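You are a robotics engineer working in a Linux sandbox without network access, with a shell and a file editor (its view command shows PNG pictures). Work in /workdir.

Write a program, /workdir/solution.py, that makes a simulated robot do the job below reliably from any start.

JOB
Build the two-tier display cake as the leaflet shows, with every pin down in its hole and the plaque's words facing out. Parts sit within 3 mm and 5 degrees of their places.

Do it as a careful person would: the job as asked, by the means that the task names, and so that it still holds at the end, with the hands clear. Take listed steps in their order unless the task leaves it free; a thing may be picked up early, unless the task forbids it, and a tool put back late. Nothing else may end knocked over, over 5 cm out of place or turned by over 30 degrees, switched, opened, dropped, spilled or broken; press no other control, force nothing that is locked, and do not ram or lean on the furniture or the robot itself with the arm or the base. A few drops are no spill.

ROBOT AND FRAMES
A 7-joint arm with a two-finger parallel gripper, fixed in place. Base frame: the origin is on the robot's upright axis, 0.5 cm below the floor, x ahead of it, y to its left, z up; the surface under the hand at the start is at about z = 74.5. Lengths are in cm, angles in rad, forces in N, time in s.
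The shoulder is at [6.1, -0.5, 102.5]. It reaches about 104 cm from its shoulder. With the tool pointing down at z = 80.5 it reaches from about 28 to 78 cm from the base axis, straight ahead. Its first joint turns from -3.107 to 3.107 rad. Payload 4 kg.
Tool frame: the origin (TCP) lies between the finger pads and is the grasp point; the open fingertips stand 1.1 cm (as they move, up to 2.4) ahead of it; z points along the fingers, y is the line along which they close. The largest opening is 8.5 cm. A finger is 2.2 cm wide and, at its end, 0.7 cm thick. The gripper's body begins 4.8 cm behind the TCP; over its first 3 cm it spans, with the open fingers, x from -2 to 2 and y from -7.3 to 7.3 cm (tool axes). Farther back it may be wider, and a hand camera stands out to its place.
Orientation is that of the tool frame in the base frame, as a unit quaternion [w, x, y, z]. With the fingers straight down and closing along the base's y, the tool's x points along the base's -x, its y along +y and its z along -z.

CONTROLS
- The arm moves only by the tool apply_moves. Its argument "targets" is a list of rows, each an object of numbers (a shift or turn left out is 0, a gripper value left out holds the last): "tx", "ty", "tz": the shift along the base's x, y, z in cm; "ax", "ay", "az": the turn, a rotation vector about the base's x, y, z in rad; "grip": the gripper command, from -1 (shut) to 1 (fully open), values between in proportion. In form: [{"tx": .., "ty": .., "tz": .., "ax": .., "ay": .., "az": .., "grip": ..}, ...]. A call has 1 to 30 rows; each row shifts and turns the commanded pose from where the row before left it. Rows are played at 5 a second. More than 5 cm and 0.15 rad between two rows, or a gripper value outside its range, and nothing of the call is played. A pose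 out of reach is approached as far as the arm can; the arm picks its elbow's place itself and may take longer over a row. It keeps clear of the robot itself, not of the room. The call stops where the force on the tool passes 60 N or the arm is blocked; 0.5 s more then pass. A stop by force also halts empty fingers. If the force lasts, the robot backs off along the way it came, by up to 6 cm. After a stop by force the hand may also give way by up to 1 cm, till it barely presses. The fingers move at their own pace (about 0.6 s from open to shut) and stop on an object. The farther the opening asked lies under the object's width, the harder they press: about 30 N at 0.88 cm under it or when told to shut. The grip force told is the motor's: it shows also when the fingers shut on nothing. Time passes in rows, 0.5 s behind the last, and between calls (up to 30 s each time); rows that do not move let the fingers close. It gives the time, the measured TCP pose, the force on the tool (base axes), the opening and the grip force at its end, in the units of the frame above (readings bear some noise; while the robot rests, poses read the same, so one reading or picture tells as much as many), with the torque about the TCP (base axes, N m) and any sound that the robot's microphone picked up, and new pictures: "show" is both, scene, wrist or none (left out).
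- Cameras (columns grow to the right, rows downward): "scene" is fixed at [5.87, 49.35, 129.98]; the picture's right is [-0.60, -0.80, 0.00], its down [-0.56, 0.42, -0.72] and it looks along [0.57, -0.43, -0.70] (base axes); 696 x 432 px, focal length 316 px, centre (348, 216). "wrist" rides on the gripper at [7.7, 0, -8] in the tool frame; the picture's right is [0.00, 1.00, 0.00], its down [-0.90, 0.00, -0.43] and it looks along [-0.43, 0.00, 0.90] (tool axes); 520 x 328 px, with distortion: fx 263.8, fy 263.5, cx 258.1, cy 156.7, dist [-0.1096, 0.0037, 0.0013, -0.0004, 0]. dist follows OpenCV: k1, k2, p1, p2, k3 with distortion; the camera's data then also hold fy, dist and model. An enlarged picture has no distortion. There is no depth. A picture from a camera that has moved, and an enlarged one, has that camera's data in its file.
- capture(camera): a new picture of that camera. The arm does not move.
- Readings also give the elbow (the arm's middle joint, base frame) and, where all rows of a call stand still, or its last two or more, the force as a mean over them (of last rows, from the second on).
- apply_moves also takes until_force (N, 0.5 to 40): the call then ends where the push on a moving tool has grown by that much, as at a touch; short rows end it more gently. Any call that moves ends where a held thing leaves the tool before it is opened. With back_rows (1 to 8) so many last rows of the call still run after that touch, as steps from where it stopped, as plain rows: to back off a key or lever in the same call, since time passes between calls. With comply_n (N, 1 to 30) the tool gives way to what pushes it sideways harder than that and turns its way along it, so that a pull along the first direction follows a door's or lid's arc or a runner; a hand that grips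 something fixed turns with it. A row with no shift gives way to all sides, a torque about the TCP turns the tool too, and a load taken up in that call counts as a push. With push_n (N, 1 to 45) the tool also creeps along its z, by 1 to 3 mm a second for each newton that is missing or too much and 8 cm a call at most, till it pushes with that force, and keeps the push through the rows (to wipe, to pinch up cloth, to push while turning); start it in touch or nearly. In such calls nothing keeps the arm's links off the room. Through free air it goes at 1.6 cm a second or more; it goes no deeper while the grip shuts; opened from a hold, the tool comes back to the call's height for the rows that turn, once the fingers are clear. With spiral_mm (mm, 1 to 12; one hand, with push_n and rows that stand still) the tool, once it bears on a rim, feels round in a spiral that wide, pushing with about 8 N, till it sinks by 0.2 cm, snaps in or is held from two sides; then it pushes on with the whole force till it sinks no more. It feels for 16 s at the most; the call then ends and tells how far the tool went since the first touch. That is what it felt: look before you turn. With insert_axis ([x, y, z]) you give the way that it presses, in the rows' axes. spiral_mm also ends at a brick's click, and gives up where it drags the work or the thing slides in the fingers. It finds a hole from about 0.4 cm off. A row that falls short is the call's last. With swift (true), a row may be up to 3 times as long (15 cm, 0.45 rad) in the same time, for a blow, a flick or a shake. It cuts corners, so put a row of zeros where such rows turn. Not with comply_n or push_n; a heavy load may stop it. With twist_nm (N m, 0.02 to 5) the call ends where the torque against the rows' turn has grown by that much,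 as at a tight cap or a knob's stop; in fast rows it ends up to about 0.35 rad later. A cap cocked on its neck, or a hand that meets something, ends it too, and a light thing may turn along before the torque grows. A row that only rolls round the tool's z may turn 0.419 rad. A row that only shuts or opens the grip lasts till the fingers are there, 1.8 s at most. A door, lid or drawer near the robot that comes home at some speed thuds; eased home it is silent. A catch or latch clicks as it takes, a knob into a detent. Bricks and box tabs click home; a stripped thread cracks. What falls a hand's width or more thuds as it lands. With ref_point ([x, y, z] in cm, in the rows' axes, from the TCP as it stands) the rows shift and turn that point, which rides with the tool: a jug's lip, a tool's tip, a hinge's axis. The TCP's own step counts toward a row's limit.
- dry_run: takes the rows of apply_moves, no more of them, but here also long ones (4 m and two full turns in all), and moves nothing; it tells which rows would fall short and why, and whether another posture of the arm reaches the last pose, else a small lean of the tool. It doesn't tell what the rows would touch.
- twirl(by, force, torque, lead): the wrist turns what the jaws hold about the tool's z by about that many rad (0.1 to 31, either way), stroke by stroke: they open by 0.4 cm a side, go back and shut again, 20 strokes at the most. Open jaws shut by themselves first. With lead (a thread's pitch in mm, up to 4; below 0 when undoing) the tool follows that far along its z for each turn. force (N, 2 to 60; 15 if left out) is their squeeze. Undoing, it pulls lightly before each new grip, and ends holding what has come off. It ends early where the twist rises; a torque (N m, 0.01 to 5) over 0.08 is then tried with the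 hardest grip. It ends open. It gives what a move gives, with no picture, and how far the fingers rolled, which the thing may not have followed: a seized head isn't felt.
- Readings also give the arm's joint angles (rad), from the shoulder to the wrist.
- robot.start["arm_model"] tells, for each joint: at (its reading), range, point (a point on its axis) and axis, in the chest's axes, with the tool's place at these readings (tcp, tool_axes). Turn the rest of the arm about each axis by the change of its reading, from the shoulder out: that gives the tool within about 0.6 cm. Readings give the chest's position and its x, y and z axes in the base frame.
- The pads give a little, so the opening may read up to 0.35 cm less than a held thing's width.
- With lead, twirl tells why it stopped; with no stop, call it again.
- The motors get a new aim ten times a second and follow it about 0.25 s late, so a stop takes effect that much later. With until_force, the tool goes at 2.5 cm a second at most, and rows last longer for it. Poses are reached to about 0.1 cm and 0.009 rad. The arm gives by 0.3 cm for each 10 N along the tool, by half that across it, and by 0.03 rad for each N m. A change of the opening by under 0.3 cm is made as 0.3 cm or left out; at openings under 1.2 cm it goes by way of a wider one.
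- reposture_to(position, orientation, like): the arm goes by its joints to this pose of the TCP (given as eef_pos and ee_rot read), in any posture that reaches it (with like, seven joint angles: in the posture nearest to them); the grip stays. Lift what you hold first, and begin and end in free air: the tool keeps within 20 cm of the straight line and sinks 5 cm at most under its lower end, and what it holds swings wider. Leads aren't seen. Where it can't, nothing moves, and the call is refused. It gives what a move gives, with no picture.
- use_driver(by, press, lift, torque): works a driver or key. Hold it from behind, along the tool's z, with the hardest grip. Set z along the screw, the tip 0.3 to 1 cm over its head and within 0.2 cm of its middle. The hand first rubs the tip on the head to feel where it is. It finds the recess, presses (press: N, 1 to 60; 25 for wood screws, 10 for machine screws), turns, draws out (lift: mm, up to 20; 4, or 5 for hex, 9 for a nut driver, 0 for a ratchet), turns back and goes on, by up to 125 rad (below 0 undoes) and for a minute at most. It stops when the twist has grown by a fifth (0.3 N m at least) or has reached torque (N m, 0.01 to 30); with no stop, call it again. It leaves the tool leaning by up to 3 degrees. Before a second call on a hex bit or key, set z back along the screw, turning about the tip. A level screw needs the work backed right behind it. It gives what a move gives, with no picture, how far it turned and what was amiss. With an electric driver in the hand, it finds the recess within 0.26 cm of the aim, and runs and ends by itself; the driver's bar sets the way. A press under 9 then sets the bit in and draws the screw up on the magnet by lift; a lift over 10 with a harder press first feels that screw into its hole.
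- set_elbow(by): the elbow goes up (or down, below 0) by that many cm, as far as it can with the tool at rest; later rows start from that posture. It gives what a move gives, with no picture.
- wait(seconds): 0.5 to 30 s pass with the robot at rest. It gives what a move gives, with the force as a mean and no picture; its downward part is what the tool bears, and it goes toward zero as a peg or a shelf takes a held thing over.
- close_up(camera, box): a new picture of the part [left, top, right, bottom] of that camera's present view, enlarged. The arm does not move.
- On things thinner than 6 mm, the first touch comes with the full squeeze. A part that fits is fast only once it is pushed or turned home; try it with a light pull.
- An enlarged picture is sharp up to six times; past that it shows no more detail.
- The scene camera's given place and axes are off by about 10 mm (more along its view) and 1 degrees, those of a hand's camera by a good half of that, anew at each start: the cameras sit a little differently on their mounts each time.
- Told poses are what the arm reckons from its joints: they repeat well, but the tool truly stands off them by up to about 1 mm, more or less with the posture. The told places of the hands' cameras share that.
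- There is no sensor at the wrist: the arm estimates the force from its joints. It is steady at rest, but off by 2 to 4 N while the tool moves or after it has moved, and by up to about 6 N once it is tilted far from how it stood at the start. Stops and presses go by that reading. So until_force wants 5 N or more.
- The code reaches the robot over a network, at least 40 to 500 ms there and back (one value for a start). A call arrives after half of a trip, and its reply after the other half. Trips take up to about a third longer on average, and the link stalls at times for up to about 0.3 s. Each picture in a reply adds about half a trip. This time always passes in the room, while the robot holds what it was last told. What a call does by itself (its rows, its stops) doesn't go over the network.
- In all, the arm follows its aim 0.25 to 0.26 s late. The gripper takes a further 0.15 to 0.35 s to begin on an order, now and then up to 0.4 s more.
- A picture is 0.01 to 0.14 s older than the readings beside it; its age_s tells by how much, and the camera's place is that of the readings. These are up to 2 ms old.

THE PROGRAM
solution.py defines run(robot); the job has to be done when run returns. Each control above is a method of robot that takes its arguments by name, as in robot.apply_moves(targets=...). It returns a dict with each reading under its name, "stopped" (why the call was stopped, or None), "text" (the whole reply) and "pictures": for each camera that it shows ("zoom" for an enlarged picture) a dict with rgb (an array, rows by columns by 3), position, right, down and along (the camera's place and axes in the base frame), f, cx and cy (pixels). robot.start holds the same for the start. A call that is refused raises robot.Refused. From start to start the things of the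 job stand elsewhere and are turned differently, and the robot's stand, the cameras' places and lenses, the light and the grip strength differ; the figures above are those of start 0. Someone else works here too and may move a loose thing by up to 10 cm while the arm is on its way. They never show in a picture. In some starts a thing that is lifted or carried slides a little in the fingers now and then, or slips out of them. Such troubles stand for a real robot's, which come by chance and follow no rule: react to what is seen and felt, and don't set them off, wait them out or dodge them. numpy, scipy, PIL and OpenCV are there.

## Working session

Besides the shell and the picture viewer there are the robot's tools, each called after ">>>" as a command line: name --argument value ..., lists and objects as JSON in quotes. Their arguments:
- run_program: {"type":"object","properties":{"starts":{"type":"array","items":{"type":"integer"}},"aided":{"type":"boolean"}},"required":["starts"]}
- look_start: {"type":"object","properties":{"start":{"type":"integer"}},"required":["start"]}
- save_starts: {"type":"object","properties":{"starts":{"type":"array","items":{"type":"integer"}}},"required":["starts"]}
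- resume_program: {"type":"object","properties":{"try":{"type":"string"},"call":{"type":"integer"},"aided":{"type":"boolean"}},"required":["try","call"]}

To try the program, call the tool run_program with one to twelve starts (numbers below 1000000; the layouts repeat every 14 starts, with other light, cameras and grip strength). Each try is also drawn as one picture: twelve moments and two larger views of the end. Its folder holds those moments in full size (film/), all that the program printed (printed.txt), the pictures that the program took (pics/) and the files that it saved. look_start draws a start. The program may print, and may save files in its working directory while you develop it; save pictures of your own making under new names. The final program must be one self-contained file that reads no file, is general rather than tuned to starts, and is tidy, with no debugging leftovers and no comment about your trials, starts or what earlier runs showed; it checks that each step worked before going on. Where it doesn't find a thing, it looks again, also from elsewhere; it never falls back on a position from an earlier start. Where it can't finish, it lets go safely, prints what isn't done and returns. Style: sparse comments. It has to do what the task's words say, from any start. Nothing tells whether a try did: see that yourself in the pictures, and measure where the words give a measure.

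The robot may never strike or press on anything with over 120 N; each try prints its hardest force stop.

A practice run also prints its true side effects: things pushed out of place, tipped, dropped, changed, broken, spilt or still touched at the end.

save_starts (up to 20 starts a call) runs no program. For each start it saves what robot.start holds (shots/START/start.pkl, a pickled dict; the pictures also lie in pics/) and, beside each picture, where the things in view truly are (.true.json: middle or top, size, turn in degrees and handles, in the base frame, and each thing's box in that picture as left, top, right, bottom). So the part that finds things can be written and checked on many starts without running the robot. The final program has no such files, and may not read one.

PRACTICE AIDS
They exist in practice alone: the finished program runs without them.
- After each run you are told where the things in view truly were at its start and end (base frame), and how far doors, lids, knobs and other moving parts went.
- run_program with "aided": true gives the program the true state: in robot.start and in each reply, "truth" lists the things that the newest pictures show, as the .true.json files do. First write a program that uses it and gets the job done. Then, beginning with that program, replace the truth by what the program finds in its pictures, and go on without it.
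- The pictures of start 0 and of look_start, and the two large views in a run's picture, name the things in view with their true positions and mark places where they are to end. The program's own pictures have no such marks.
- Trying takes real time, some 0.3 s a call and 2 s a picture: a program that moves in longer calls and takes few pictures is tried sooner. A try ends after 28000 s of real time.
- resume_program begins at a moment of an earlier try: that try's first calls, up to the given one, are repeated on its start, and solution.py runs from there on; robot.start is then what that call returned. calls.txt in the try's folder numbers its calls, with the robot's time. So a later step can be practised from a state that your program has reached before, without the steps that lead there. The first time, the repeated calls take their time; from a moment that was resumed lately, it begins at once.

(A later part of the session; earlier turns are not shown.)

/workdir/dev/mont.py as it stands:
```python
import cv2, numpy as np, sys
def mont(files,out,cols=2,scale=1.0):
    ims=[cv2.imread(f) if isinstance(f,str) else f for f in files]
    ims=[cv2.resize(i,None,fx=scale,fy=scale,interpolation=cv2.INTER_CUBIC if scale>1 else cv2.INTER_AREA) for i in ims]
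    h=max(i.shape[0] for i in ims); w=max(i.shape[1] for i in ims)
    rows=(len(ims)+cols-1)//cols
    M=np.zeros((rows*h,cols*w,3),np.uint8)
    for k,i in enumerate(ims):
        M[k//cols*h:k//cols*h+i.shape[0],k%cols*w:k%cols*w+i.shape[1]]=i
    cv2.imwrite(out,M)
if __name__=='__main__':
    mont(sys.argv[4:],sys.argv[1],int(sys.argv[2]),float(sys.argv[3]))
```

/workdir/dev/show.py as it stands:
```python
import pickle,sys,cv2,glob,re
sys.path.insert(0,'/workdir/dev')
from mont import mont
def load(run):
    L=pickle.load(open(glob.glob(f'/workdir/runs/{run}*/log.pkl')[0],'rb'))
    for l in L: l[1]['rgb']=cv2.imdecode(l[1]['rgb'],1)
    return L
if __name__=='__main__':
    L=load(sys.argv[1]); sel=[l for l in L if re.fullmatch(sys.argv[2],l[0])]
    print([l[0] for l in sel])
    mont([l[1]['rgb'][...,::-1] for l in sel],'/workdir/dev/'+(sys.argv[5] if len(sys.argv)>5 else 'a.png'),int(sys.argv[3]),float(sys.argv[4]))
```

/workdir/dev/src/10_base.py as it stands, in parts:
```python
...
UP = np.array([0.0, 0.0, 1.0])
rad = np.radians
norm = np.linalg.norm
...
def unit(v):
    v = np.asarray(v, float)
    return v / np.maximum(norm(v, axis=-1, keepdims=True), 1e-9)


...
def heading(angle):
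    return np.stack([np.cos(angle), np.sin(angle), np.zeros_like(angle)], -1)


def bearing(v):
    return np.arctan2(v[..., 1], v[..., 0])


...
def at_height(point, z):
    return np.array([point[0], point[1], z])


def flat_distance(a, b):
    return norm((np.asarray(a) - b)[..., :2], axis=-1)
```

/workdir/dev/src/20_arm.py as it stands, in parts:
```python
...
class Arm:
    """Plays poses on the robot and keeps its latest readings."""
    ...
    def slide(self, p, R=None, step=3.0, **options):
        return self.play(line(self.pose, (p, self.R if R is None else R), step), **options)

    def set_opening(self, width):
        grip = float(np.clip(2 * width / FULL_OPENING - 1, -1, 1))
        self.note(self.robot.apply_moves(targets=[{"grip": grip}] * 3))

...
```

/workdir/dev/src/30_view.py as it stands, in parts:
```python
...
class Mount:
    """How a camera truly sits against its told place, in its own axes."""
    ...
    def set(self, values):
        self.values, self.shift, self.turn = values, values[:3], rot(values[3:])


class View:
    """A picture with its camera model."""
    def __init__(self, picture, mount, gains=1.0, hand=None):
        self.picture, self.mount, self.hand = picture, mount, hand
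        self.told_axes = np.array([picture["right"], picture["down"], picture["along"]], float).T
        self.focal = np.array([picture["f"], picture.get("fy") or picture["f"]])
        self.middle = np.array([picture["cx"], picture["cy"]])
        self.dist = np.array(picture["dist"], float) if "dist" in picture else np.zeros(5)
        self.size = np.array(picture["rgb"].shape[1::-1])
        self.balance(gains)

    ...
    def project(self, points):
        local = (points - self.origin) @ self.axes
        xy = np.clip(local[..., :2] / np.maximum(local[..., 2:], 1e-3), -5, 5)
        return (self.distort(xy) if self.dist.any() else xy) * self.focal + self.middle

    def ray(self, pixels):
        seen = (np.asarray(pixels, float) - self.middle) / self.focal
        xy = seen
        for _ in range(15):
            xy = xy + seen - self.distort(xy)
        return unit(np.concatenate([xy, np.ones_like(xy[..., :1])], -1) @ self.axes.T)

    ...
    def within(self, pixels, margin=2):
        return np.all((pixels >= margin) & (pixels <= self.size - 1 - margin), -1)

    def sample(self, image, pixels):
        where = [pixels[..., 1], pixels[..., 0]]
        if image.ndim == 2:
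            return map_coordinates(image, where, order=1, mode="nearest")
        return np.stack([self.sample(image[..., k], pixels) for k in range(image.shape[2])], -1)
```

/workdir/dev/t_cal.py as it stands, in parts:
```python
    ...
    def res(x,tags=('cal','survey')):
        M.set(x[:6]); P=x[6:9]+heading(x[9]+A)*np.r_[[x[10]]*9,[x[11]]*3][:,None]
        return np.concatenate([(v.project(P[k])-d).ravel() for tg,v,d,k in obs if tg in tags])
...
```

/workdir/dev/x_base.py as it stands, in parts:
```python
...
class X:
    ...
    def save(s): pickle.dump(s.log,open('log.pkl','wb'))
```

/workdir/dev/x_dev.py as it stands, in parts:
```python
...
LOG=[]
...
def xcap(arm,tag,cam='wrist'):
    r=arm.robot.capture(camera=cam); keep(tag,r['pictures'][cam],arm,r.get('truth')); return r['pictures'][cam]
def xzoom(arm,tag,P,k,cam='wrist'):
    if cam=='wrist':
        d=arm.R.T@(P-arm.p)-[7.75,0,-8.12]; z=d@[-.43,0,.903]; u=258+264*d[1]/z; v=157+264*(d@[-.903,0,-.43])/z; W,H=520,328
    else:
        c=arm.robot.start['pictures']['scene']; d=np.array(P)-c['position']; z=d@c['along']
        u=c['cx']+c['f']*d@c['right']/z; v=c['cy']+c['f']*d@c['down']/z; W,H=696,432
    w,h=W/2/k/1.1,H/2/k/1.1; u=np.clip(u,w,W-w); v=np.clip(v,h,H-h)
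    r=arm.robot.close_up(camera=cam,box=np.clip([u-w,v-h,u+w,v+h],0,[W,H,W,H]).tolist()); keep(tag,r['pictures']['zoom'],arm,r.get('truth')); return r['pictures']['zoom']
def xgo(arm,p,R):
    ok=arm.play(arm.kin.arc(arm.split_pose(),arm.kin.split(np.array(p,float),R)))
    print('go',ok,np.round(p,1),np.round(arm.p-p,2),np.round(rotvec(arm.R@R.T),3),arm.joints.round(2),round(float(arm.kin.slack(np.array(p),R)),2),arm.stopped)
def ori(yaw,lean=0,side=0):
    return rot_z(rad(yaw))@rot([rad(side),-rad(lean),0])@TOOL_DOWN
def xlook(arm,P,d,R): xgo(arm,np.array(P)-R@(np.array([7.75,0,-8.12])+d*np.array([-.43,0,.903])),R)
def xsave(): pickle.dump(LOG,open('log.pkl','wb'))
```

```bash
cd /workdir; sed -i 's/self.middle = np.array(\[picture\["cx"\], picture\["cy"\]\])/self.middle = np.array([picture["cx"], picture["cy"]]) - 0.5/' dev/src/30_view.py
cat >> dev/t_cal.py <<'E'
  f0=[v.focal.copy() for _,v,_,_ in obs]
  np.save(f'dev/cal{s}.npy',r.x)
  def res2(x):
      for f,(tg,v,d,k) in zip(f0,obs): v.focal=f*x[10]
      return res(np.r_[x[:10],7.1,3.6])
  r=least_squares(res2,np.r_[r.x[:10],1],loss='cauchy',f_scale=.5); print('   f',r.x[10].round(4),r.x[:3].round(2),np.median(abs(r.fun)).round(2))
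E
python3 dev/t_cal.py | grep -v '^\[' | grep -v '^.. 0'
cat > dev/t_leaf.py <<'E'
import sys,glob; sys.path.insert(0,'/workdir/dev')
from show import load
from mont import mont
for f in sorted(glob.glob('/workdir/dev/src/[123]0*.py')): exec(open(f).read())
ims=[];mos=[]
for s in (14,15,17,18,20):
    L=load(f'008_start{s}'); x=np.load(f'dev/cal{s}.npy'); M=Mount(); M.set(x[:6]); zt=x[8]-7.8
    V=[View(l[1],M) for l in L if l[0]=='survey']
    sift=cv2.SIFT_create(); F=[sift.detectAndCompute(cv2.cvtColor(v.picture['rgb'],cv2.COLOR_RGB2GRAY),None) for v in V]
    pts=[]
    for i in range(5,14):
      for j in range(i+1,14):
        for m,n in cv2.BFMatcher().knnMatch(F[i][1],F[j][1],k=2):
            if m.distance>.75*n.distance: continue
            a=V[i].ray(F[i][0][m.queryIdx].pt); b=V[j].ray(F[j][0][m.trainIdx].pt)
            if a@b>.98: continue
            t=np.linalg.lstsq(np.c_[a,-b],V[j].origin-V[i].origin,rcond=None)[0]; P=V[i].origin+a*t[0];Q=V[j].origin+b*t[1]
            if norm(P-Q)<.2 and P[2]>zt+2 and t.min()>15 and flat_distance(P,x[6:9])>13: pts.append((P+Q)/2)
    pts=np.array(pts); rng=np.random.default_rng(0); best=None
    for k in range(1000):
        p=pts[rng.choice(len(pts),3,replace=False)]; n=unit(np.cross(p[1]-p[0],p[2]-p[0])); inl=abs((pts-p[0])@n)<.2
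        if .1<abs(n[2])<.9 and (best is None or inl.sum()>best.sum()): best=inl
    c=pts[best].mean(0); n=np.linalg.svd(pts[best]-c)[2][2]; n*=np.sign(n[2]); u=unit(np.cross(UP,n)); w=np.cross(n,u); c=c-w*(c[2]-zt)/w[2]
    print(s,best.sum(),'slope',np.degrees(np.arccos(n[2])).round(1),'foot',c.round(1),'facing',np.degrees(bearing(n)).round(1))
    U,W=np.meshgrid(np.arange(-40,40,.1),np.arange(45,-3,-.1)); G=c+U[...,None]*u+W[...,None]*w
    v=max(V,key=lambda v:v.within(v.project(G[::20,200:600:20])).sum()); px=v.project(G); ims.append((v.sample(v.rgb,px)*v.within(px)[...,None]).astype(np.uint8)[...,::-1])
    if s==14:
        v=View(L[0][1],Mount()); px=v.project(G); ims.append((v.sample(v.rgb,px)*v.within(px)[...,None]).astype(np.uint8)[...,::-1])
mont(ims,'dev/a.png',2,1)
E
python3 dev/t_leaf.py
```

```text
14 1 [-0.04 -0.03 -0.83] [-0.008  -0.0103 -0.0052] [-0.1  -0.03  0.05] [7.102 3.603] 0.14 [array([0.27, 0.62]), array([0.66, 1.75])] [0.33 0.3 ]
   f 0.9991 [-0.04 -0.03 -0.81] 0.14
15 1 [ 0.03  0.3  -0.3 ] [0.0026 0.0051 0.0087] [0.   0.05 0.05] [7.113 3.61 ] 0.1 [array([ 0.04, -0.13]), array([ 0.24, -0.09])] [ 0.09 -0.07]
   f 0.9982 [ 0.03  0.3  -0.24] 0.09
17 1 [-0.01 -0.03  0.22] [-0.0124 -0.0087  0.0045] [-0.04  0.01 -0.04] [7.1   3.601] 0.13 [array([-0.12,  0.24]), array([-0.  ,  0.41])] [0.04 0.12]
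   f 0.9999 [-0.01 -0.03  0.23] 0.13
18 1 [-0.4  -0.14  0.66] [-0.0048  0.0019  0.0025] [-0.03 -0.03  0.03] [7.097 3.597] 0.06 [array([-0.11,  0.05]), array([-0.71,  0.03])] [-0.03  0.04]
   f 1.0009 [-0.4  -0.14  0.64] 0.06
20 1 [ 0.13 -0.03  2.01] [ 0.0054  0.0041 -0.0002] [ 0.08 -0.02  0.03] [7.094 3.598] 0.15 [array([ 0.27, -0.18]), array([ 0.41, -0.8 ])] [0.29 0.05]
   f 1.0011 [ 0.13 -0.03  1.98] 0.15
14 212 slope 60.2 foot [70.9 34.7 74.7] facing -170.8
15 242 slope 60.2 foot [ 74.9 -31.   73.8] facing 150.2
17 156 slope 59.7 foot [77.7 26.4 74.7] facing -168.4
18 53 slope 60.1 foot [58.8 60.7 74.7] facing -144.7
20 127 slope 59.9 foot [50.5 69.5 73.9] facing -141.3
```

View /workdir/dev/a.png

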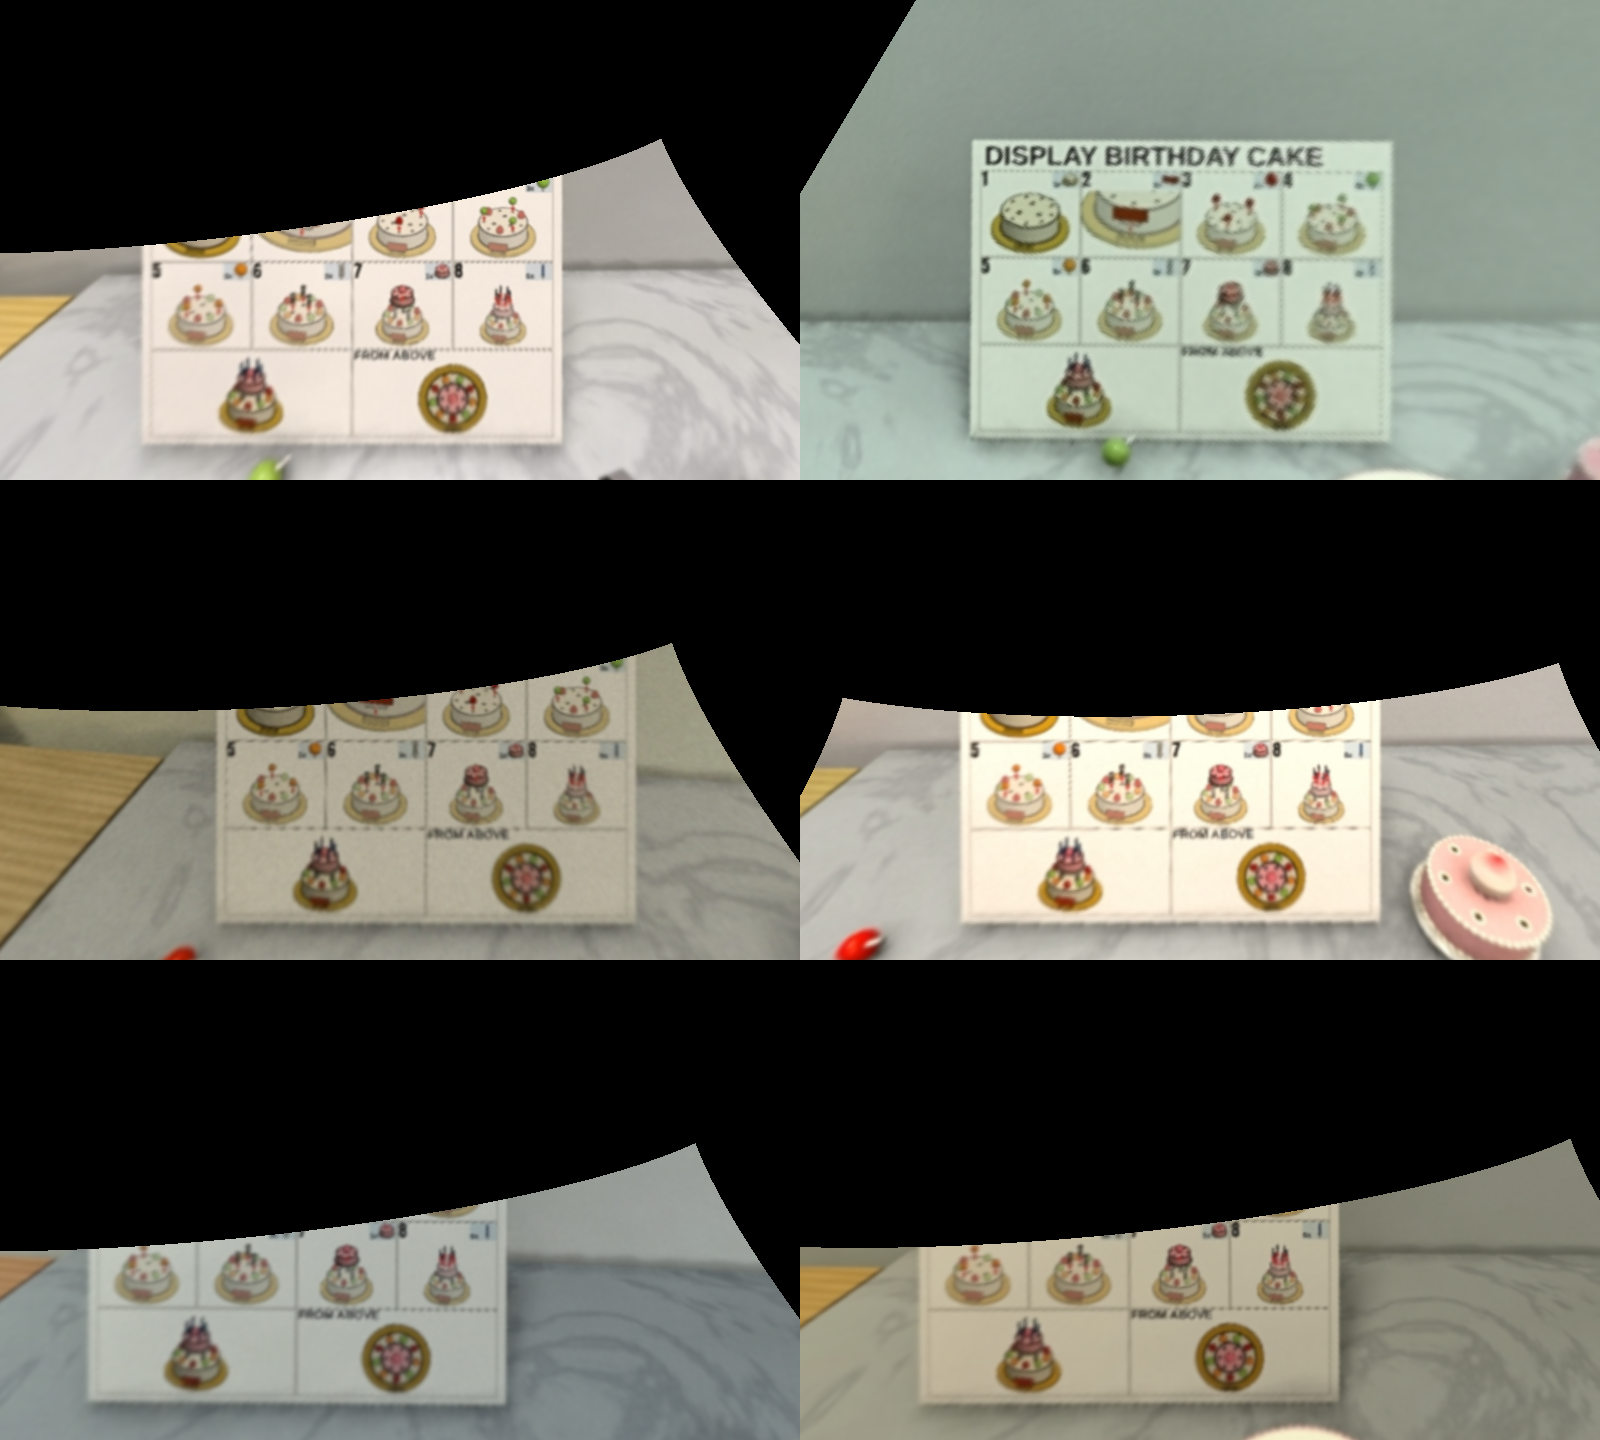

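```bash
cd /workdir
cat dev/src/10_base.py dev/src/20_arm.py dev/x_dev.py > solution.py; cat >> solution.py <<'E'
def run(robot):
    a=Arm(robot)
    import io,contextlib
    def T(n,tr=None): return [t for t in (tr or robot.start['truth']) if n in t['name']]
    def show(tag,off,k,leans):
        for R in leans:
            xgo(a,np.array([32,36,108])-R[:,2]*off,R); xzoom(a,tag,a.p+a.R[:,2]*off,k,'scene')
    def take(tag,P,R,w,off,k,leans,op):
        P=np.array(P)
        xgo(a,at_height(P,98),R); a.set_opening(op); a.slide(P+[0,0,3],R); a.slide(P,R,step=.5); a.set_opening(w); print(tag,'held',a.opening)
        a.slide(at_height(P,98),R); print(a.stopped,a.opening,a.force); xcap(a,'hand'); xzoom(a,'hand',a.p+a.R[:,2]*off,1.8)
        xgo(a,[45,15,103],ori(20)); show(tag,off,k,leans); xgo(a,[45,15,103],ori(20)); xgo(a,at_height(P,98),R); xzoom(a,'hand',a.p+a.R[:,2]*off,1.8)
        a.slide(P+[0,0,2],R); a.slide(P,R,step=.2,until_force=6); print(a.stopped,a.p-P,a.force); a.set_opening(op); a.slide(at_height(P,98),R)
    try:
      with contextlib.redirect_stdout(open('out.txt','w')):
        zt=T('large')[0]['centre'][2]-3.9
        if T('large')[0]['centre'][1]<0:
            xgo(a,[30,-40,102],ori(-60))
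            for tag,P,y in (('pil',[7.9,-63.8,74.8],-88),('straw',[49.8,5.4,75.1],5),('ball',[48.1,-6.4,74.9],0),('ball',[41.8,.7,75.6],0)):
                for R in (ori(y,25),ori(y,0),ori(y-90,0),ori(y+90,0)):
                    xlook(a,P,22,R); xzoom(a,tag,np.array(P),3.5 if tag=='pil' else 4.5)
            return
        xgo(a,[50,-5,102],ori(0))
        xlook(a,[59,-14,78],22,ori(0,25)); xcap(a,'x'); pl=T('plaque',LOG[-1][5]); print(pl); P=np.array(pl[0]['centre']); y=pl[0]['yaw']+90
        for l in (25,50,0): xlook(a,P,22,ori(y,l)); xzoom(a,'plq',P,3)
        take('plq',at_height(P,pl[0]['foot_top_z'][1]+.3),ori(y),pl[0]['size'][0]-.3,3,4,[ori(45,60),ori(-30,0)],8.5)
        P=np.array([43.2,1.2,79.2])
        for R in (ori(-30,55),ori(-90,-10)): xlook(a,P,22,R); xzoom(a,'cand',P,3)
        take('cand',at_height(P,zt+8),ori(98),.3,4,5,[ori(135,35),ori(135,0)],2.5)
        take('pil',[55.3,-7.2,zt+6.5],ori(0),1.6,4,5,[ori(135,35),ori(135,0)],4)
        P=np.array([66.4,1.1,79.6])
        for R in (ori(0,25),ori(0,60),ori(0,0)): xlook(a,P,24,R); xzoom(a,'small',P,2)
        take('small',at_height(P,zt+9),ori(0),3,4,2.5,[ori(135,40),ori(135,70),ori(135,90)],7)
    finally:
        xsave()
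E
```

```text
(no output)
```

>>> run_program --starts '[14,15]' --aided true

```text
start 14: the program crashed; ended at 8 s after 3 calls; force stops 0; side effects: none; picture: runs/009_start14/film.png
truly, at the start (base frame, cm): large display cake middle [52.3, 22.6, 78.6], turned -81.0 degrees; wax strawberry middle [48.2, 36.3, 76.0], turned 117.0 degrees; green melon ball middle [33.0, 44.6, 76.3], turned -68.0 degrees; orange melon ball middle [33.9, 56.9, 75.9], turned -174.0 degrees; wax strawberry middle [54.6, 56.0, 76.0], turned 171.0 degrees; green melon ball middle [67.0, 45.4, 76.3], turned -117.0 degrees; orange melon ball middle [60.0, 46.1, 75.7], turned 134.0 degrees; wax strawberry middle [36.8, 24.9, 76.1], turned 91.0 degrees; green melon ball middle [48.4, 39.4, 76.5], turned -111.0 degrees; orange melon ball middle [26.6, 41.1, 75.7], turned 93.0 degrees; cake pillar middle [54.5, -26.7, 77.8], turned -32.0 degrees; cake pillar middle [55.3, -7.2, 77.8], turned -52.0 degrees; cake pillar middle [37.6, 16.7, 77.8], turned -59.0 degrees; small display cake middle [66.4, 1.1, 79.6], turned -143.0 degrees; birthday candle middle [41.1, -17.7, 79.2], turned 98.0 degrees; birthday candle middle [43.2, 1.2, 79.2], turned 98.0 degrees
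truly, at the end (base frame, cm): large display cake middle [52.3, 22.6, 78.6], turned -81.0 degrees; wax strawberry middle [48.2, 36.3, 76.0], turned 117.0 degrees; green melon ball middle [33.0, 44.6, 76.3], turned -68.0 degrees; orange melon ball middle [33.9, 56.9, 75.9], turned -174.0 degrees; wax strawberry middle [54.6, 56.0, 76.0], turned 171.0 degrees; green melon ball middle [67.0, 45.4, 76.3], turned -117.0 degrees; orange melon ball middle [60.0, 46.1, 75.7], turned 134.0 degrees; wax strawberry middle [36.8, 24.9, 76.1], turned 91.0 degrees; green melon ball middle [48.4, 39.4, 76.5], turned -111.0 degrees; orange melon ball middle [26.6, 41.1, 75.7], turned 93.0 degrees; cake pillar middle [54.5, -26.7, 77.8], turned -32.0 degrees; cake pillar middle [55.3, -7.2, 77.8], turned -52.0 degrees; cake pillar middle [37.6, 16.7, 77.8], turned -59.0 degrees; small display cake middle [66.4, 1.1, 79.6], turned -143.0 degrees; birthday candle middle [41.1, -17.7, 79.2], turned 98.0 degrees; birthday candle middle [43.2, 1.2, 79.2], turned 98.0 degrees
Traceback (most recent call last):
  File "solution.py", line 249, in run
    xlook(a,[59,-14,78],22,ori(0,25)); xcap(a,'x'); pl=T('plaque',LOG[-1][5]); print(pl); P=np.array(pl[0]['centre']); y=pl[0]['yaw']+90
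                                                                                                     ~~^^^
IndexError: list index out of range

start 15: the program ran to its end; ended at 64 s after 33 calls; force stops 0; side effects: none; picture: runs/009_start15/film.png
truly, at the start (base frame, cm): large display cake middle [45.1, -36.4, 77.7], turned -126.0 degrees; wax strawberry middle [49.8, 5.4, 75.1], turned -42.0 degrees; green melon ball middle [70.4, 0.2, 75.3], turned -31.0 degrees; orange melon ball middle [59.0, -32.4, 74.9], turned 113.0 degrees; wax strawberry middle [81.8, -12.3, 75.1], turned -89.0 degrees; green melon ball middle [48.1, -6.4, 74.9], turned 58.0 degrees; orange melon ball middle [20.5, -33.1, 74.8], turned 179.0 degrees; wax strawberry middle [49.7, -21.1, 75.1], turned 17.0 degrees; green melon ball middle [41.8, 0.7, 75.6], turned 49.0 degrees; orange melon ball middle [69.5, -6.9, 75.6], turned -173.0 degrees; cake pillar middle [7.9, -63.8, 74.8], turned 122.0 degrees; cake pillar middle [15.2, -73.9, 77.0], turned 106.0 degrees; cake pillar middle [8.5, -67.3, 76.9], turned 60.0 degrees; small display cake middle [47.1, -65.8, 78.8], turned -98.0 degrees; birthday candle middle [10.7, -57.8, 78.3], turned 50.0 degrees; birthday candle middle [26.1, -46.8, 78.3], turned 50.0 degrees
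truly, at the end (base frame, cm): large display cake middle [45.1, -36.4, 77.7], turned -126.0 degrees; wax strawberry middle [49.8, 5.4, 75.1], turned -42.0 degrees; green melon ball middle [70.4, 0.2, 75.3], turned -31.0 degrees; orange melon ball middle [59.0, -32.4, 74.9], turned 113.0 degrees; wax strawberry middle [81.8, -12.3, 75.1], turned -89.0 degrees; green melon ball middle [48.1, -6.4, 74.9], turned 58.0 degrees; orange melon ball middle [20.5, -33.1, 74.8], turned 179.0 degrees; wax strawberry middle [49.7, -21.1, 75.1], turned 17.0 degrees; green melon ball middle [41.8, 0.7, 75.6], turned 49.0 degrees; orange melon ball middle [69.5, -6.9, 75.6], turned -173.0 degrees; cake pillar middle [7.9, -63.8, 74.8], turned 122.0 degrees; cake pillar middle [15.2, -73.9, 77.0], turned 106.0 degrees; cake pillar middle [8.5, -67.3, 76.9], turned 60.0 degrees; small display cake middle [47.1, -65.8, 78.8], turned -98.0 degrees; birthday candle middle [10.7, -57.8, 78.3], turned 50.0 degrees; birthday candle middle [26.1, -46.8, 78.3], turned 50.0 degrees
```

```bash
cd /workdir; grep -hv 'go True' runs/009*/out.txt | cut -c1-250; python3 dev/show.py '009_start14' 'plq|cand|pil|small' 4 0.7;  python3 dev/show.py '009_start14' 'hand' 4 0.8 b.png
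```

```text
[]
[]
[]Traceback (most recent call last):
  File "/workdir/dev/show.py", line 11, in <module>
    mont([l[1]['rgb'][...,::-1] for l in sel],'/workdir/dev/'+(sys.argv[5] if len(sys.argv)>5 else 'a.png'),int(sys.argv[3]),float(sys.argv[4]))
    ~~~~^^^^^^^^^^^^^^^^^^^^^^^^^^^^^^^^^^^^^^^^^^^^^^^^^^^^^^^^^^^^^^^^^^^^^^^^^^^^^^^^^^^^^^^^^^^^^^^^^^^^^^^^^^^^^^^^^^^^^^^^^^^^^^^^^^^^^^^^
  File "/workdir/dev/mont.py", line 5, in mont
    h=max(i.shape[0] for i in ims); w=max(i.shape[1] for i in ims)
ValueError: max() iterable argument is empty
Traceback (most recent call last):
  File "/workdir/dev/show.py", line 11, in <module>
    mont([l[1]['rgb'][...,::-1] for l in sel],'/workdir/dev/'+(sys.argv[5] if len(sys.argv)>5 else 'a.png'),int(sys.argv[3]),float(sys.argv[4]))
    ~~~~^^^^^^^^^^^^^^^^^^^^^^^^^^^^^^^^^^^^^^^^^^^^^^^^^^^^^^^^^^^^^^^^^^^^^^^^^^^^^^^^^^^^^^^^^^^^^^^^^^^^^^^^^^^^^^^^^^^^^^^^^^^^^^^^^^^^^^^^
  File "/workdir/dev/mont.py", line 5, in mont
    h=max(i.shape[0] for i in ims); w=max(i.shape[1] for i in ims)
ValueError: max() iterable argument is empty
```

View /workdir/dev/a.png

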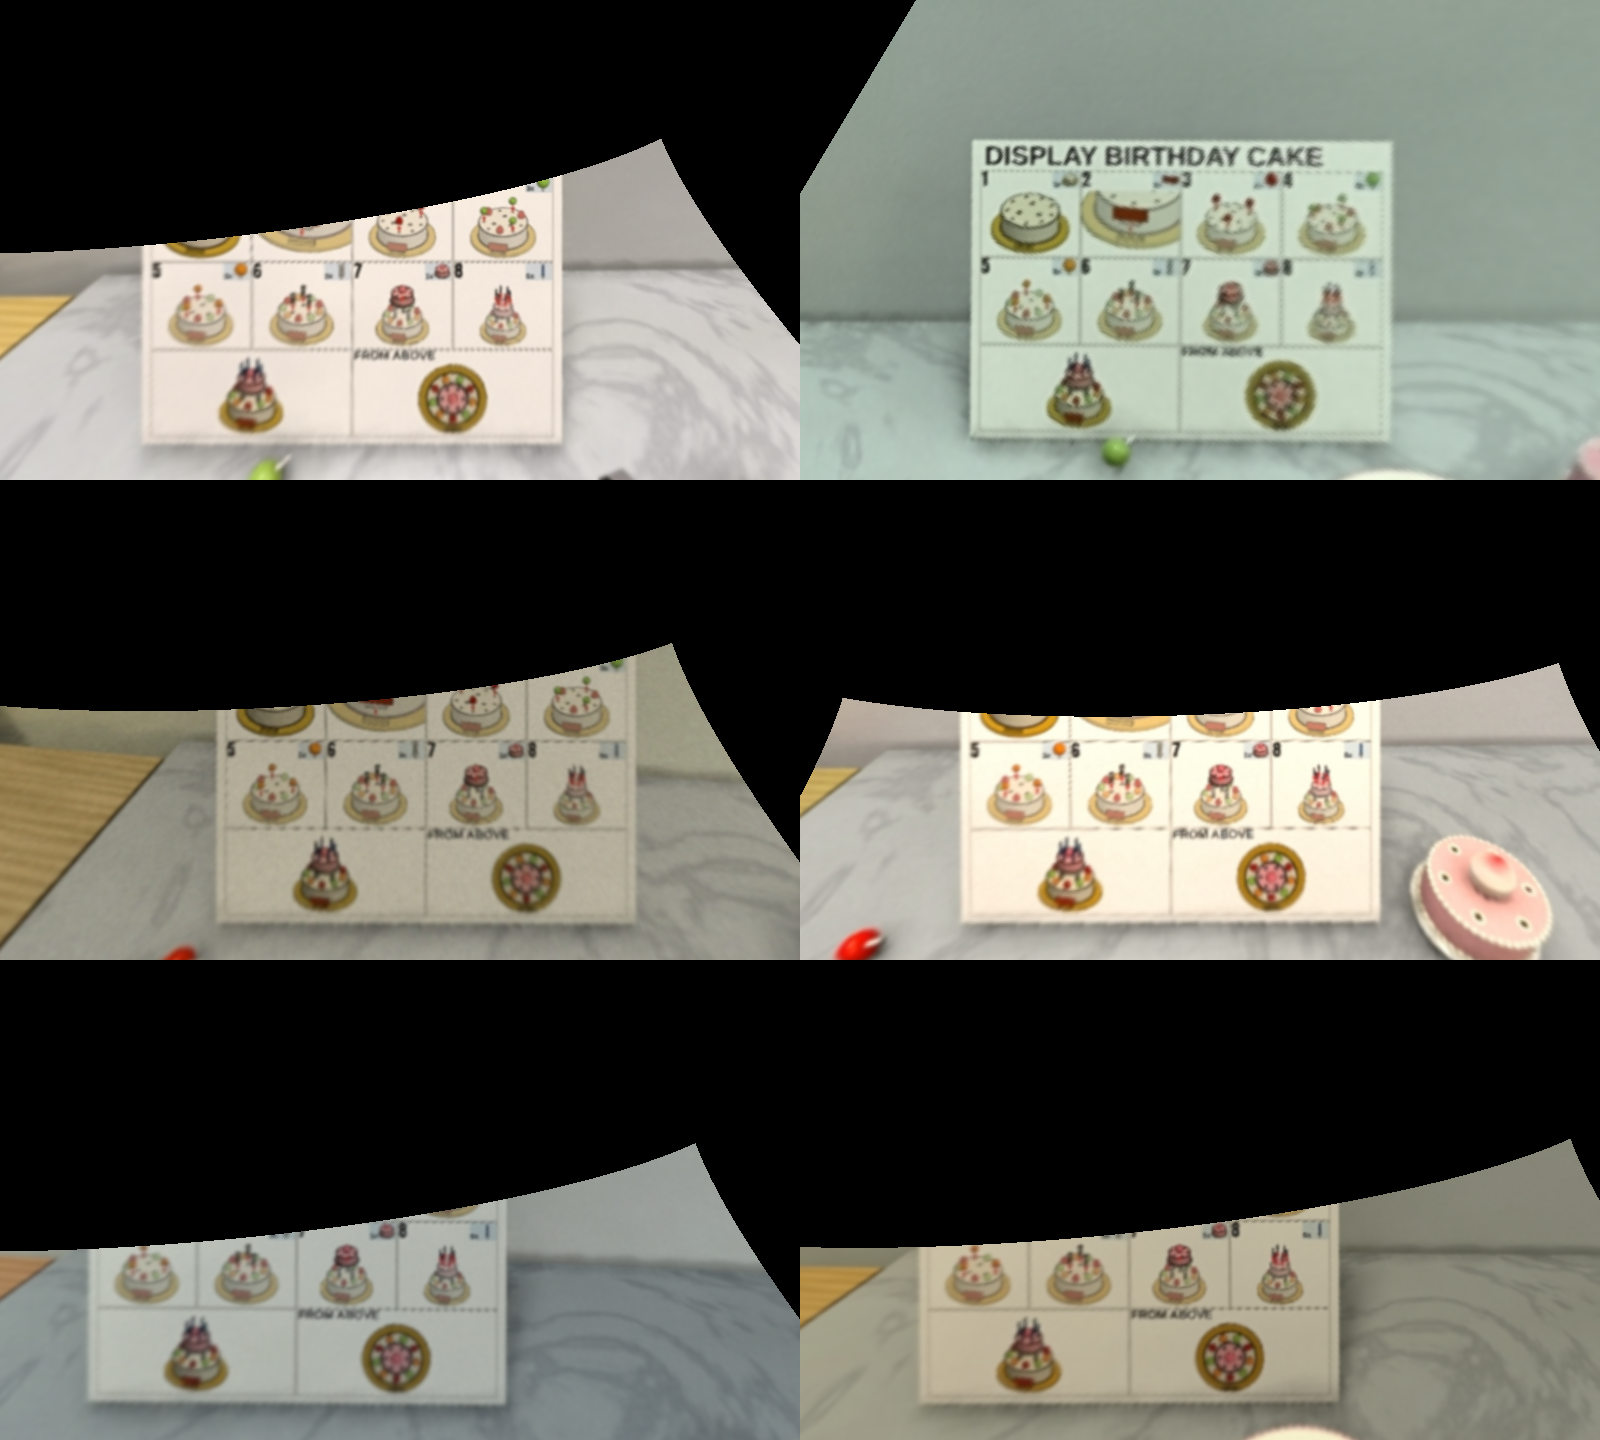

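View /workdir/dev/b.png

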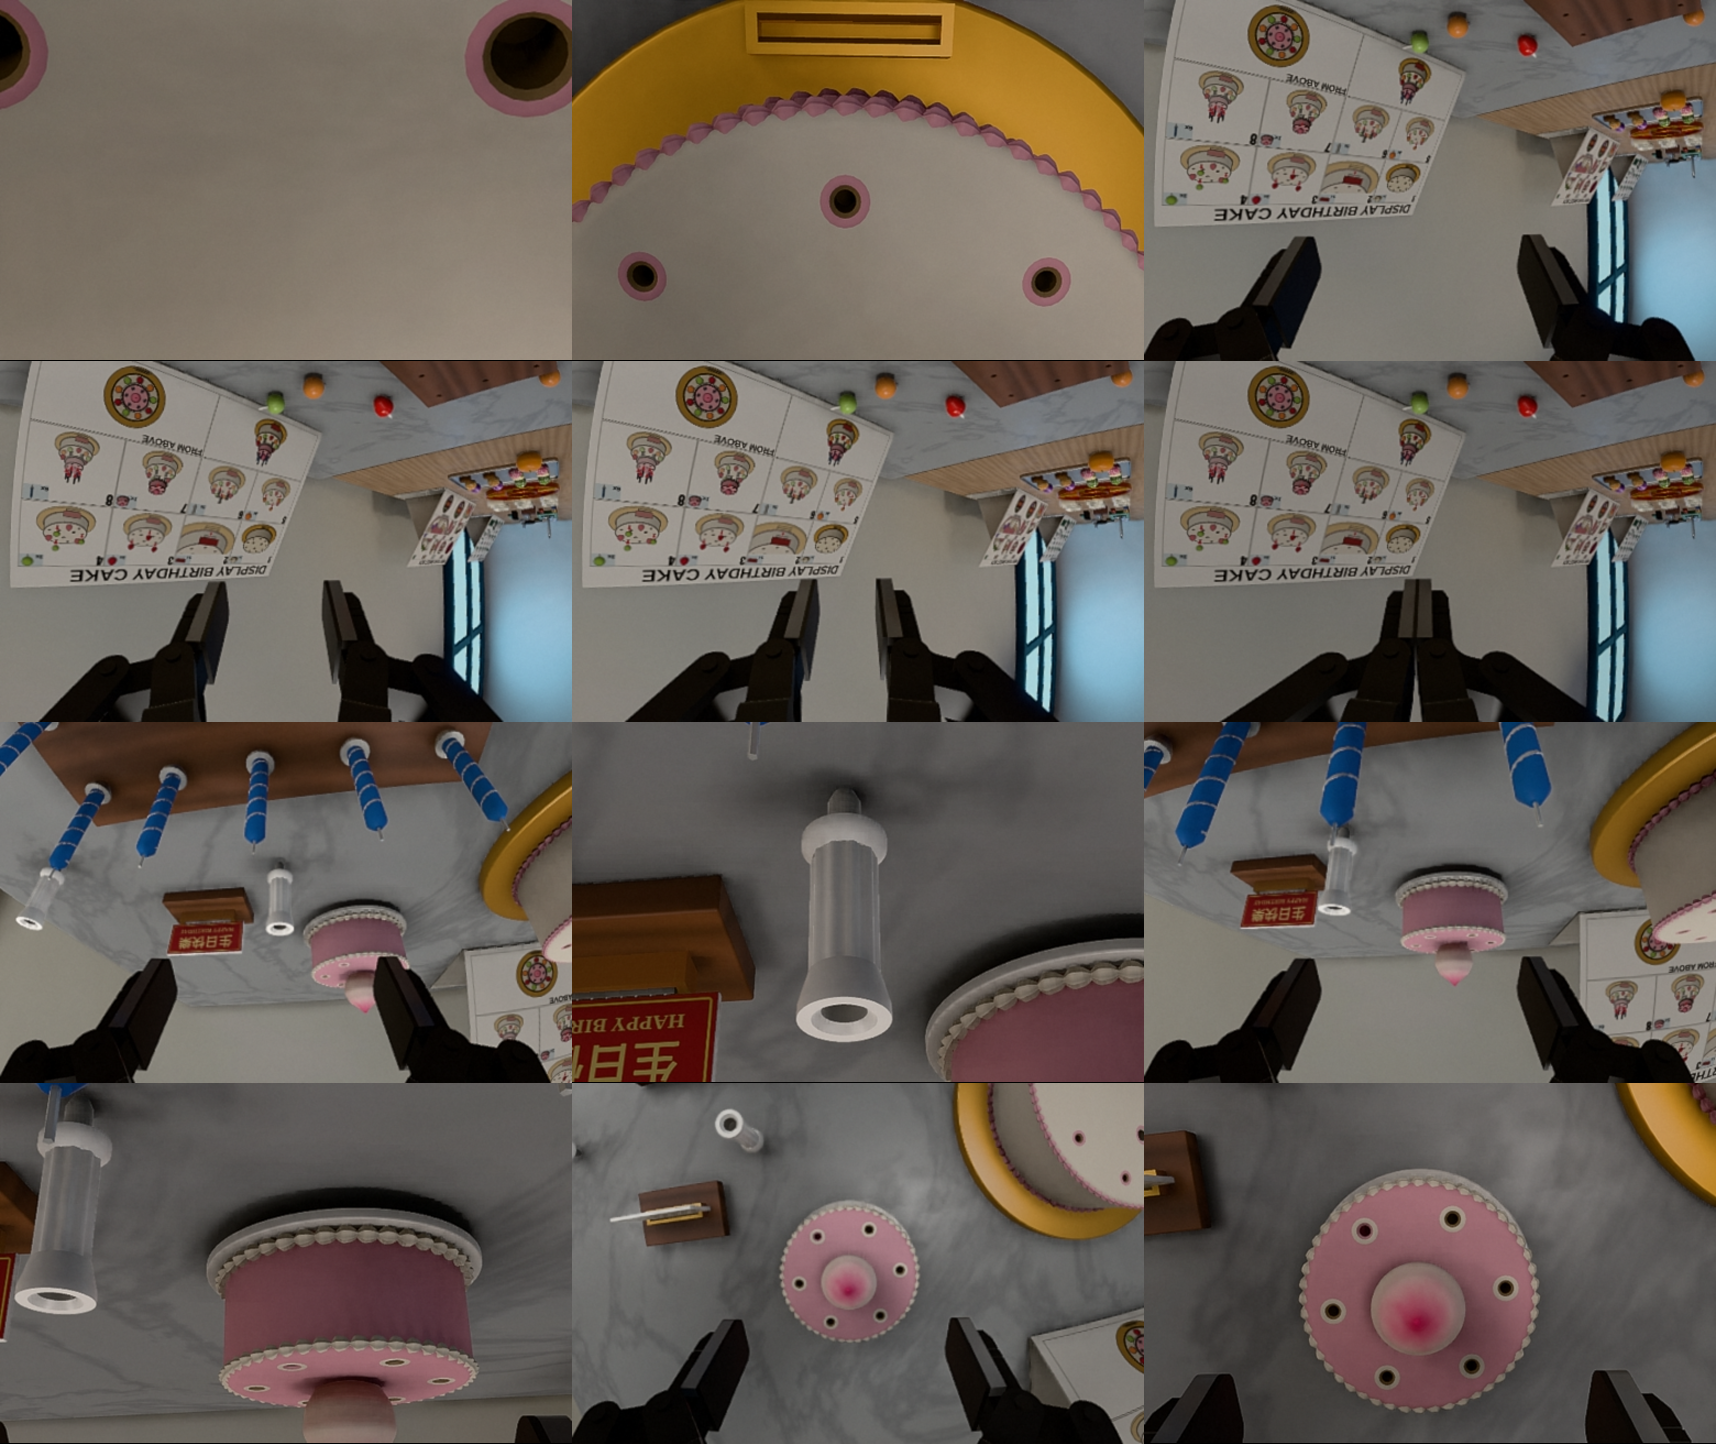

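```bash
cd /workdir; rm dev/a.png dev/b.png
cat > dev/t_meas.py <<'E'
import sys,glob; sys.path.insert(0,'/workdir/dev')
from show import load
from mont import mont
for f in sorted(glob.glob('/workdir/dev/src/[123]0*.py')): exec(open(f).read())
def rect(v,c,u,w,hw,hh,ppc,grid=.5):
    U,W=np.meshgrid(np.arange(-hw*ppc,hw*ppc)/ppc,-np.arange(-hh*ppc,hh*ppc)/ppc); G=np.array(c)+U[...,None]*u+W[...,None]*w
    im=np.ascontiguousarray(np.clip(v.sample(v.rgb,v.project(G)),0,255).astype(np.uint8)[...,::-1])
    for a in np.arange(-int(hw),hw,grid):
        for b in np.arange(-int(hh),hh,grid): cv2.circle(im,(int((a+hw)*ppc),int((hh-b)*ppc)),3 if a==b==0 else 1,(255,0,0) if a%1==0 and b%1==0 else (255,255,0),-1)
    return im
X,Y=np.eye(3)[:2]
if __name__=='__main__':
    seen={}
    for s in range(14,21):
        for l in load(f'008_start{s}'):
            for t in l[5]: seen.setdefault(t['name'],(s,t['size'],t['foot_top_z'],t['centre'],t['yaw']))
            for t in l[5]:
                if 'plaque' in t['name'] and s==14: seen['14'+t['name']]=t
    for k,v in seen.items(): print(k,v)
    M=Mount(); M.set(np.load('dev/cal15.npy')[:6]); L=load('009_start15')
    ims=[rect(View(L[0][1],M),[7.9,-63.8,74.85],heading(rad(-55.)),heading(rad(35.)),4,2.5,80),rect(View(L[4][1],M),[49.8,5.4,75.1],X,Y,3.2,2,100),rect(View(L[8][1],M),[48.1,-6.4,74.9],X,Y,3.2,2,100)]
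    M=Mount(); M.set(np.load('dev/cal14.npy')[:6]); L=load('009_start14')
    ims.append(rect(View(L[0][1],M),[60,-14,80.2],X,Y,8,5,40,1))
    mont(ims,'dev/a.png',2,1)
E
python3 dev/t_meas.py
```

```text
large display cake (14, [24.0, 24.0, 7.8], [74.7, 82.5], [52.3, 22.6, 78.6], -81.0)
wax strawberry (14, [2.6, 2.6, 4.5], [73.5, 78.5], [48.2, 36.3, 76.0], 117.0)
green melon ball (14, [2.7, 2.7, 3.8], [73.8, 78.7], [33.0, 44.6, 76.3], -68.0)
orange melon ball (14, [2.7, 2.7, 3.8], [74.1, 77.7], [33.9, 56.9, 75.9], -174.0)
cake pillar (14, [2.0, 2.0, 6.2], [74.7, 80.9], [54.5, -26.7, 77.8], -32.0)
small display cake (14, [11.6, 11.6, 9.8], [74.7, 84.5], [66.4, 1.1, 79.6], -143.0)
birthday candle (14, [1.4, 1.4, 7.4], [75.5, 82.9], [41.1, -17.7, 79.2], 98.0)
```

View /workdir/dev/a.png

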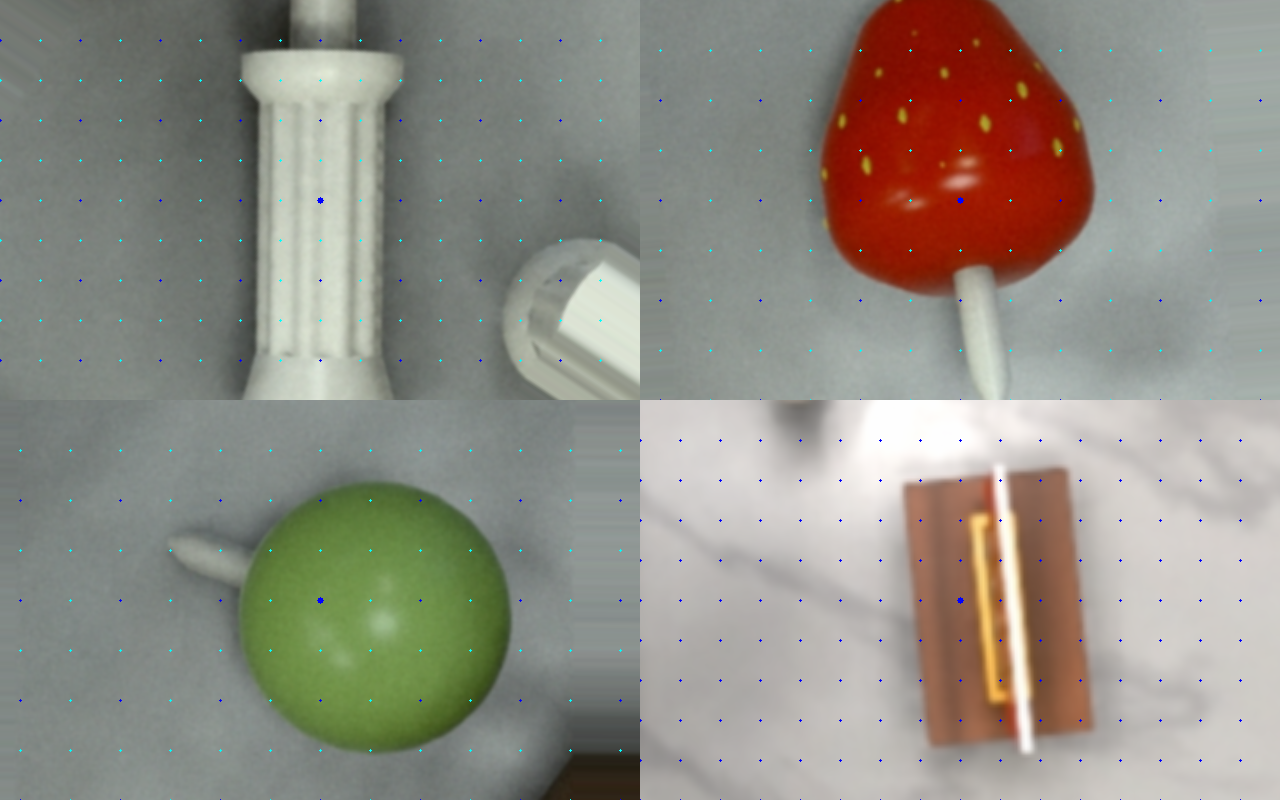

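```bash
cd /workdir; python3 - <<'E'
s=open('solution.py').read()
s=s.replace("pl=T('plaque',LOG[-1][5]); print(pl);","pl=[dict(centre=[61.33,-14.2,78.1],yaw=5.4-90,foot_top_z=[0,80.5],size=[7.0])];")
open('solution.py','w').write(s)
E
```

```text
(no output)
```

>>> run_program --starts '[14]' --aided true

```text
start 14: the program ran to its end; ended at 195 s after 101 calls; force stops 0; side effects: none; picture: runs/010_start14/film.png
truly, at the start (base frame, cm): large display cake middle [52.3, 22.6, 78.6], turned -81.0 degrees; wax strawberry middle [48.2, 36.3, 76.0], turned 117.0 degrees; green melon ball middle [33.0, 44.6, 76.3], turned -68.0 degrees; orange melon ball middle [33.9, 56.9, 75.9], turned -174.0 degrees; wax strawberry middle [54.6, 56.0, 76.0], turned 171.0 degrees; green melon ball middle [67.0, 45.4, 76.3], turned -117.0 degrees; orange melon ball middle [60.0, 46.1, 75.7], turned 134.0 degrees; wax strawberry middle [36.8, 24.9, 76.1], turned 91.0 degrees; green melon ball middle [48.4, 39.4, 76.5], turned -111.0 degrees; orange melon ball middle [26.6, 41.1, 75.7], turned 93.0 degrees; cake pillar middle [54.5, -26.7, 77.8], turned -32.0 degrees; cake pillar middle [55.3, -7.2, 77.8], turned -52.0 degrees; cake pillar middle [37.6, 16.7, 77.8], turned -59.0 degrees; small display cake middle [66.4, 1.1, 79.6], turned -143.0 degrees; birthday candle middle [41.1, -17.7, 79.2], turned 98.0 degrees; birthday candle middle [43.2, 1.2, 79.2], turned 98.0 degrees
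truly, at the end (base frame, cm): large display cake middle [52.3, 22.6, 78.6], turned -81.0 degrees; wax strawberry middle [48.2, 36.3, 76.0], turned 117.0 degrees; green melon ball middle [33.0, 44.6, 76.3], turned -68.0 degrees; orange melon ball middle [33.9, 56.9, 75.9], turned -174.0 degrees; wax strawberry middle [54.6, 56.0, 76.0], turned 171.0 degrees; green melon ball middle [67.0, 45.4, 76.3], turned -117.0 degrees; orange melon ball middle [60.0, 46.1, 75.7], turned 134.0 degrees; wax strawberry middle [36.8, 24.9, 76.1], turned 91.0 degrees; green melon ball middle [48.4, 39.4, 76.5], turned -111.0 degrees; orange melon ball middle [26.6, 41.1, 75.7], turned 93.0 degrees; cake pillar middle [54.5, -26.7, 77.8], turned -32.0 degrees; cake pillar middle [55.2, -7.1, 77.8], turned -52.0 degrees; cake pillar middle [37.6, 16.7, 77.8], turned -59.0 degrees; small display cake middle [66.1, 1.0, 79.6], turned -143.0 degrees; birthday candle middle [41.1, -17.6, 79.2], turned 98.0 degrees; birthday candle middle [43.2, 1.3, 79.2], turned 97.0 degrees
```

```bash
cd /workdir; grep -hv 'go True' runs/010*/out.txt | cut -c1-250; python3 dev/show.py '010_start14' 'plq|cand|pil|small' 4 0.65;  python3 dev/show.py '010_start14' 'hand' 3 0.8 b.png
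```

```text
plq held 7.2
None 7.2 [ 0.9 -0.4 -0.7]
None [-0.02  0.03  0.03] [ 0.4 -0.8  1.6]
go False [35.7  5.5 87.3] [ 4.01 -1.3   1.35] [-0.028  0.173  0.026] [ 0.11  0.72 -1.05  2.53  1.5   1.44 -2.82] -0.47 None
cand held 0.79
None 0.79 [ 0.4 -0.2  0.4]
None [-0.03 -0.03 -0.01] [ 0.4 -1.1  0.9]
pil held 1.94
None 1.94 [ 1.8 -0.6 -0.7]
None [-0.06  0.04  0.01] [ 1.  -0.6  1.8]
small held 3.56
None 3.56 [ 2.  -1.3 -2.1]
go False [ 34.8  33.2 108. ] [-0.06 -0.12  0.47] [-0.002 -0.027  0.001] [-0.13  1.97 -2.45  1.56  0.75  1.44  0.79] 0.02 stopped in row 3: the arm was blocked (upper arm on something outside); the commanded pose is now the measured one
None [ 0.03 -0.02  0.16] [ 0.5 -1.6  1.1]
['plq', 'plq', 'plq', 'plq', 'plq', 'cand', 'cand', 'cand', 'cand', 'pil', 'pil', 'small', 'small', 'small', 'small', 'small', 'small']
['hand', 'hand', 'hand', 'hand', 'hand', 'hand', 'hand', 'hand', 'hand', 'hand', 'hand', 'hand']
```

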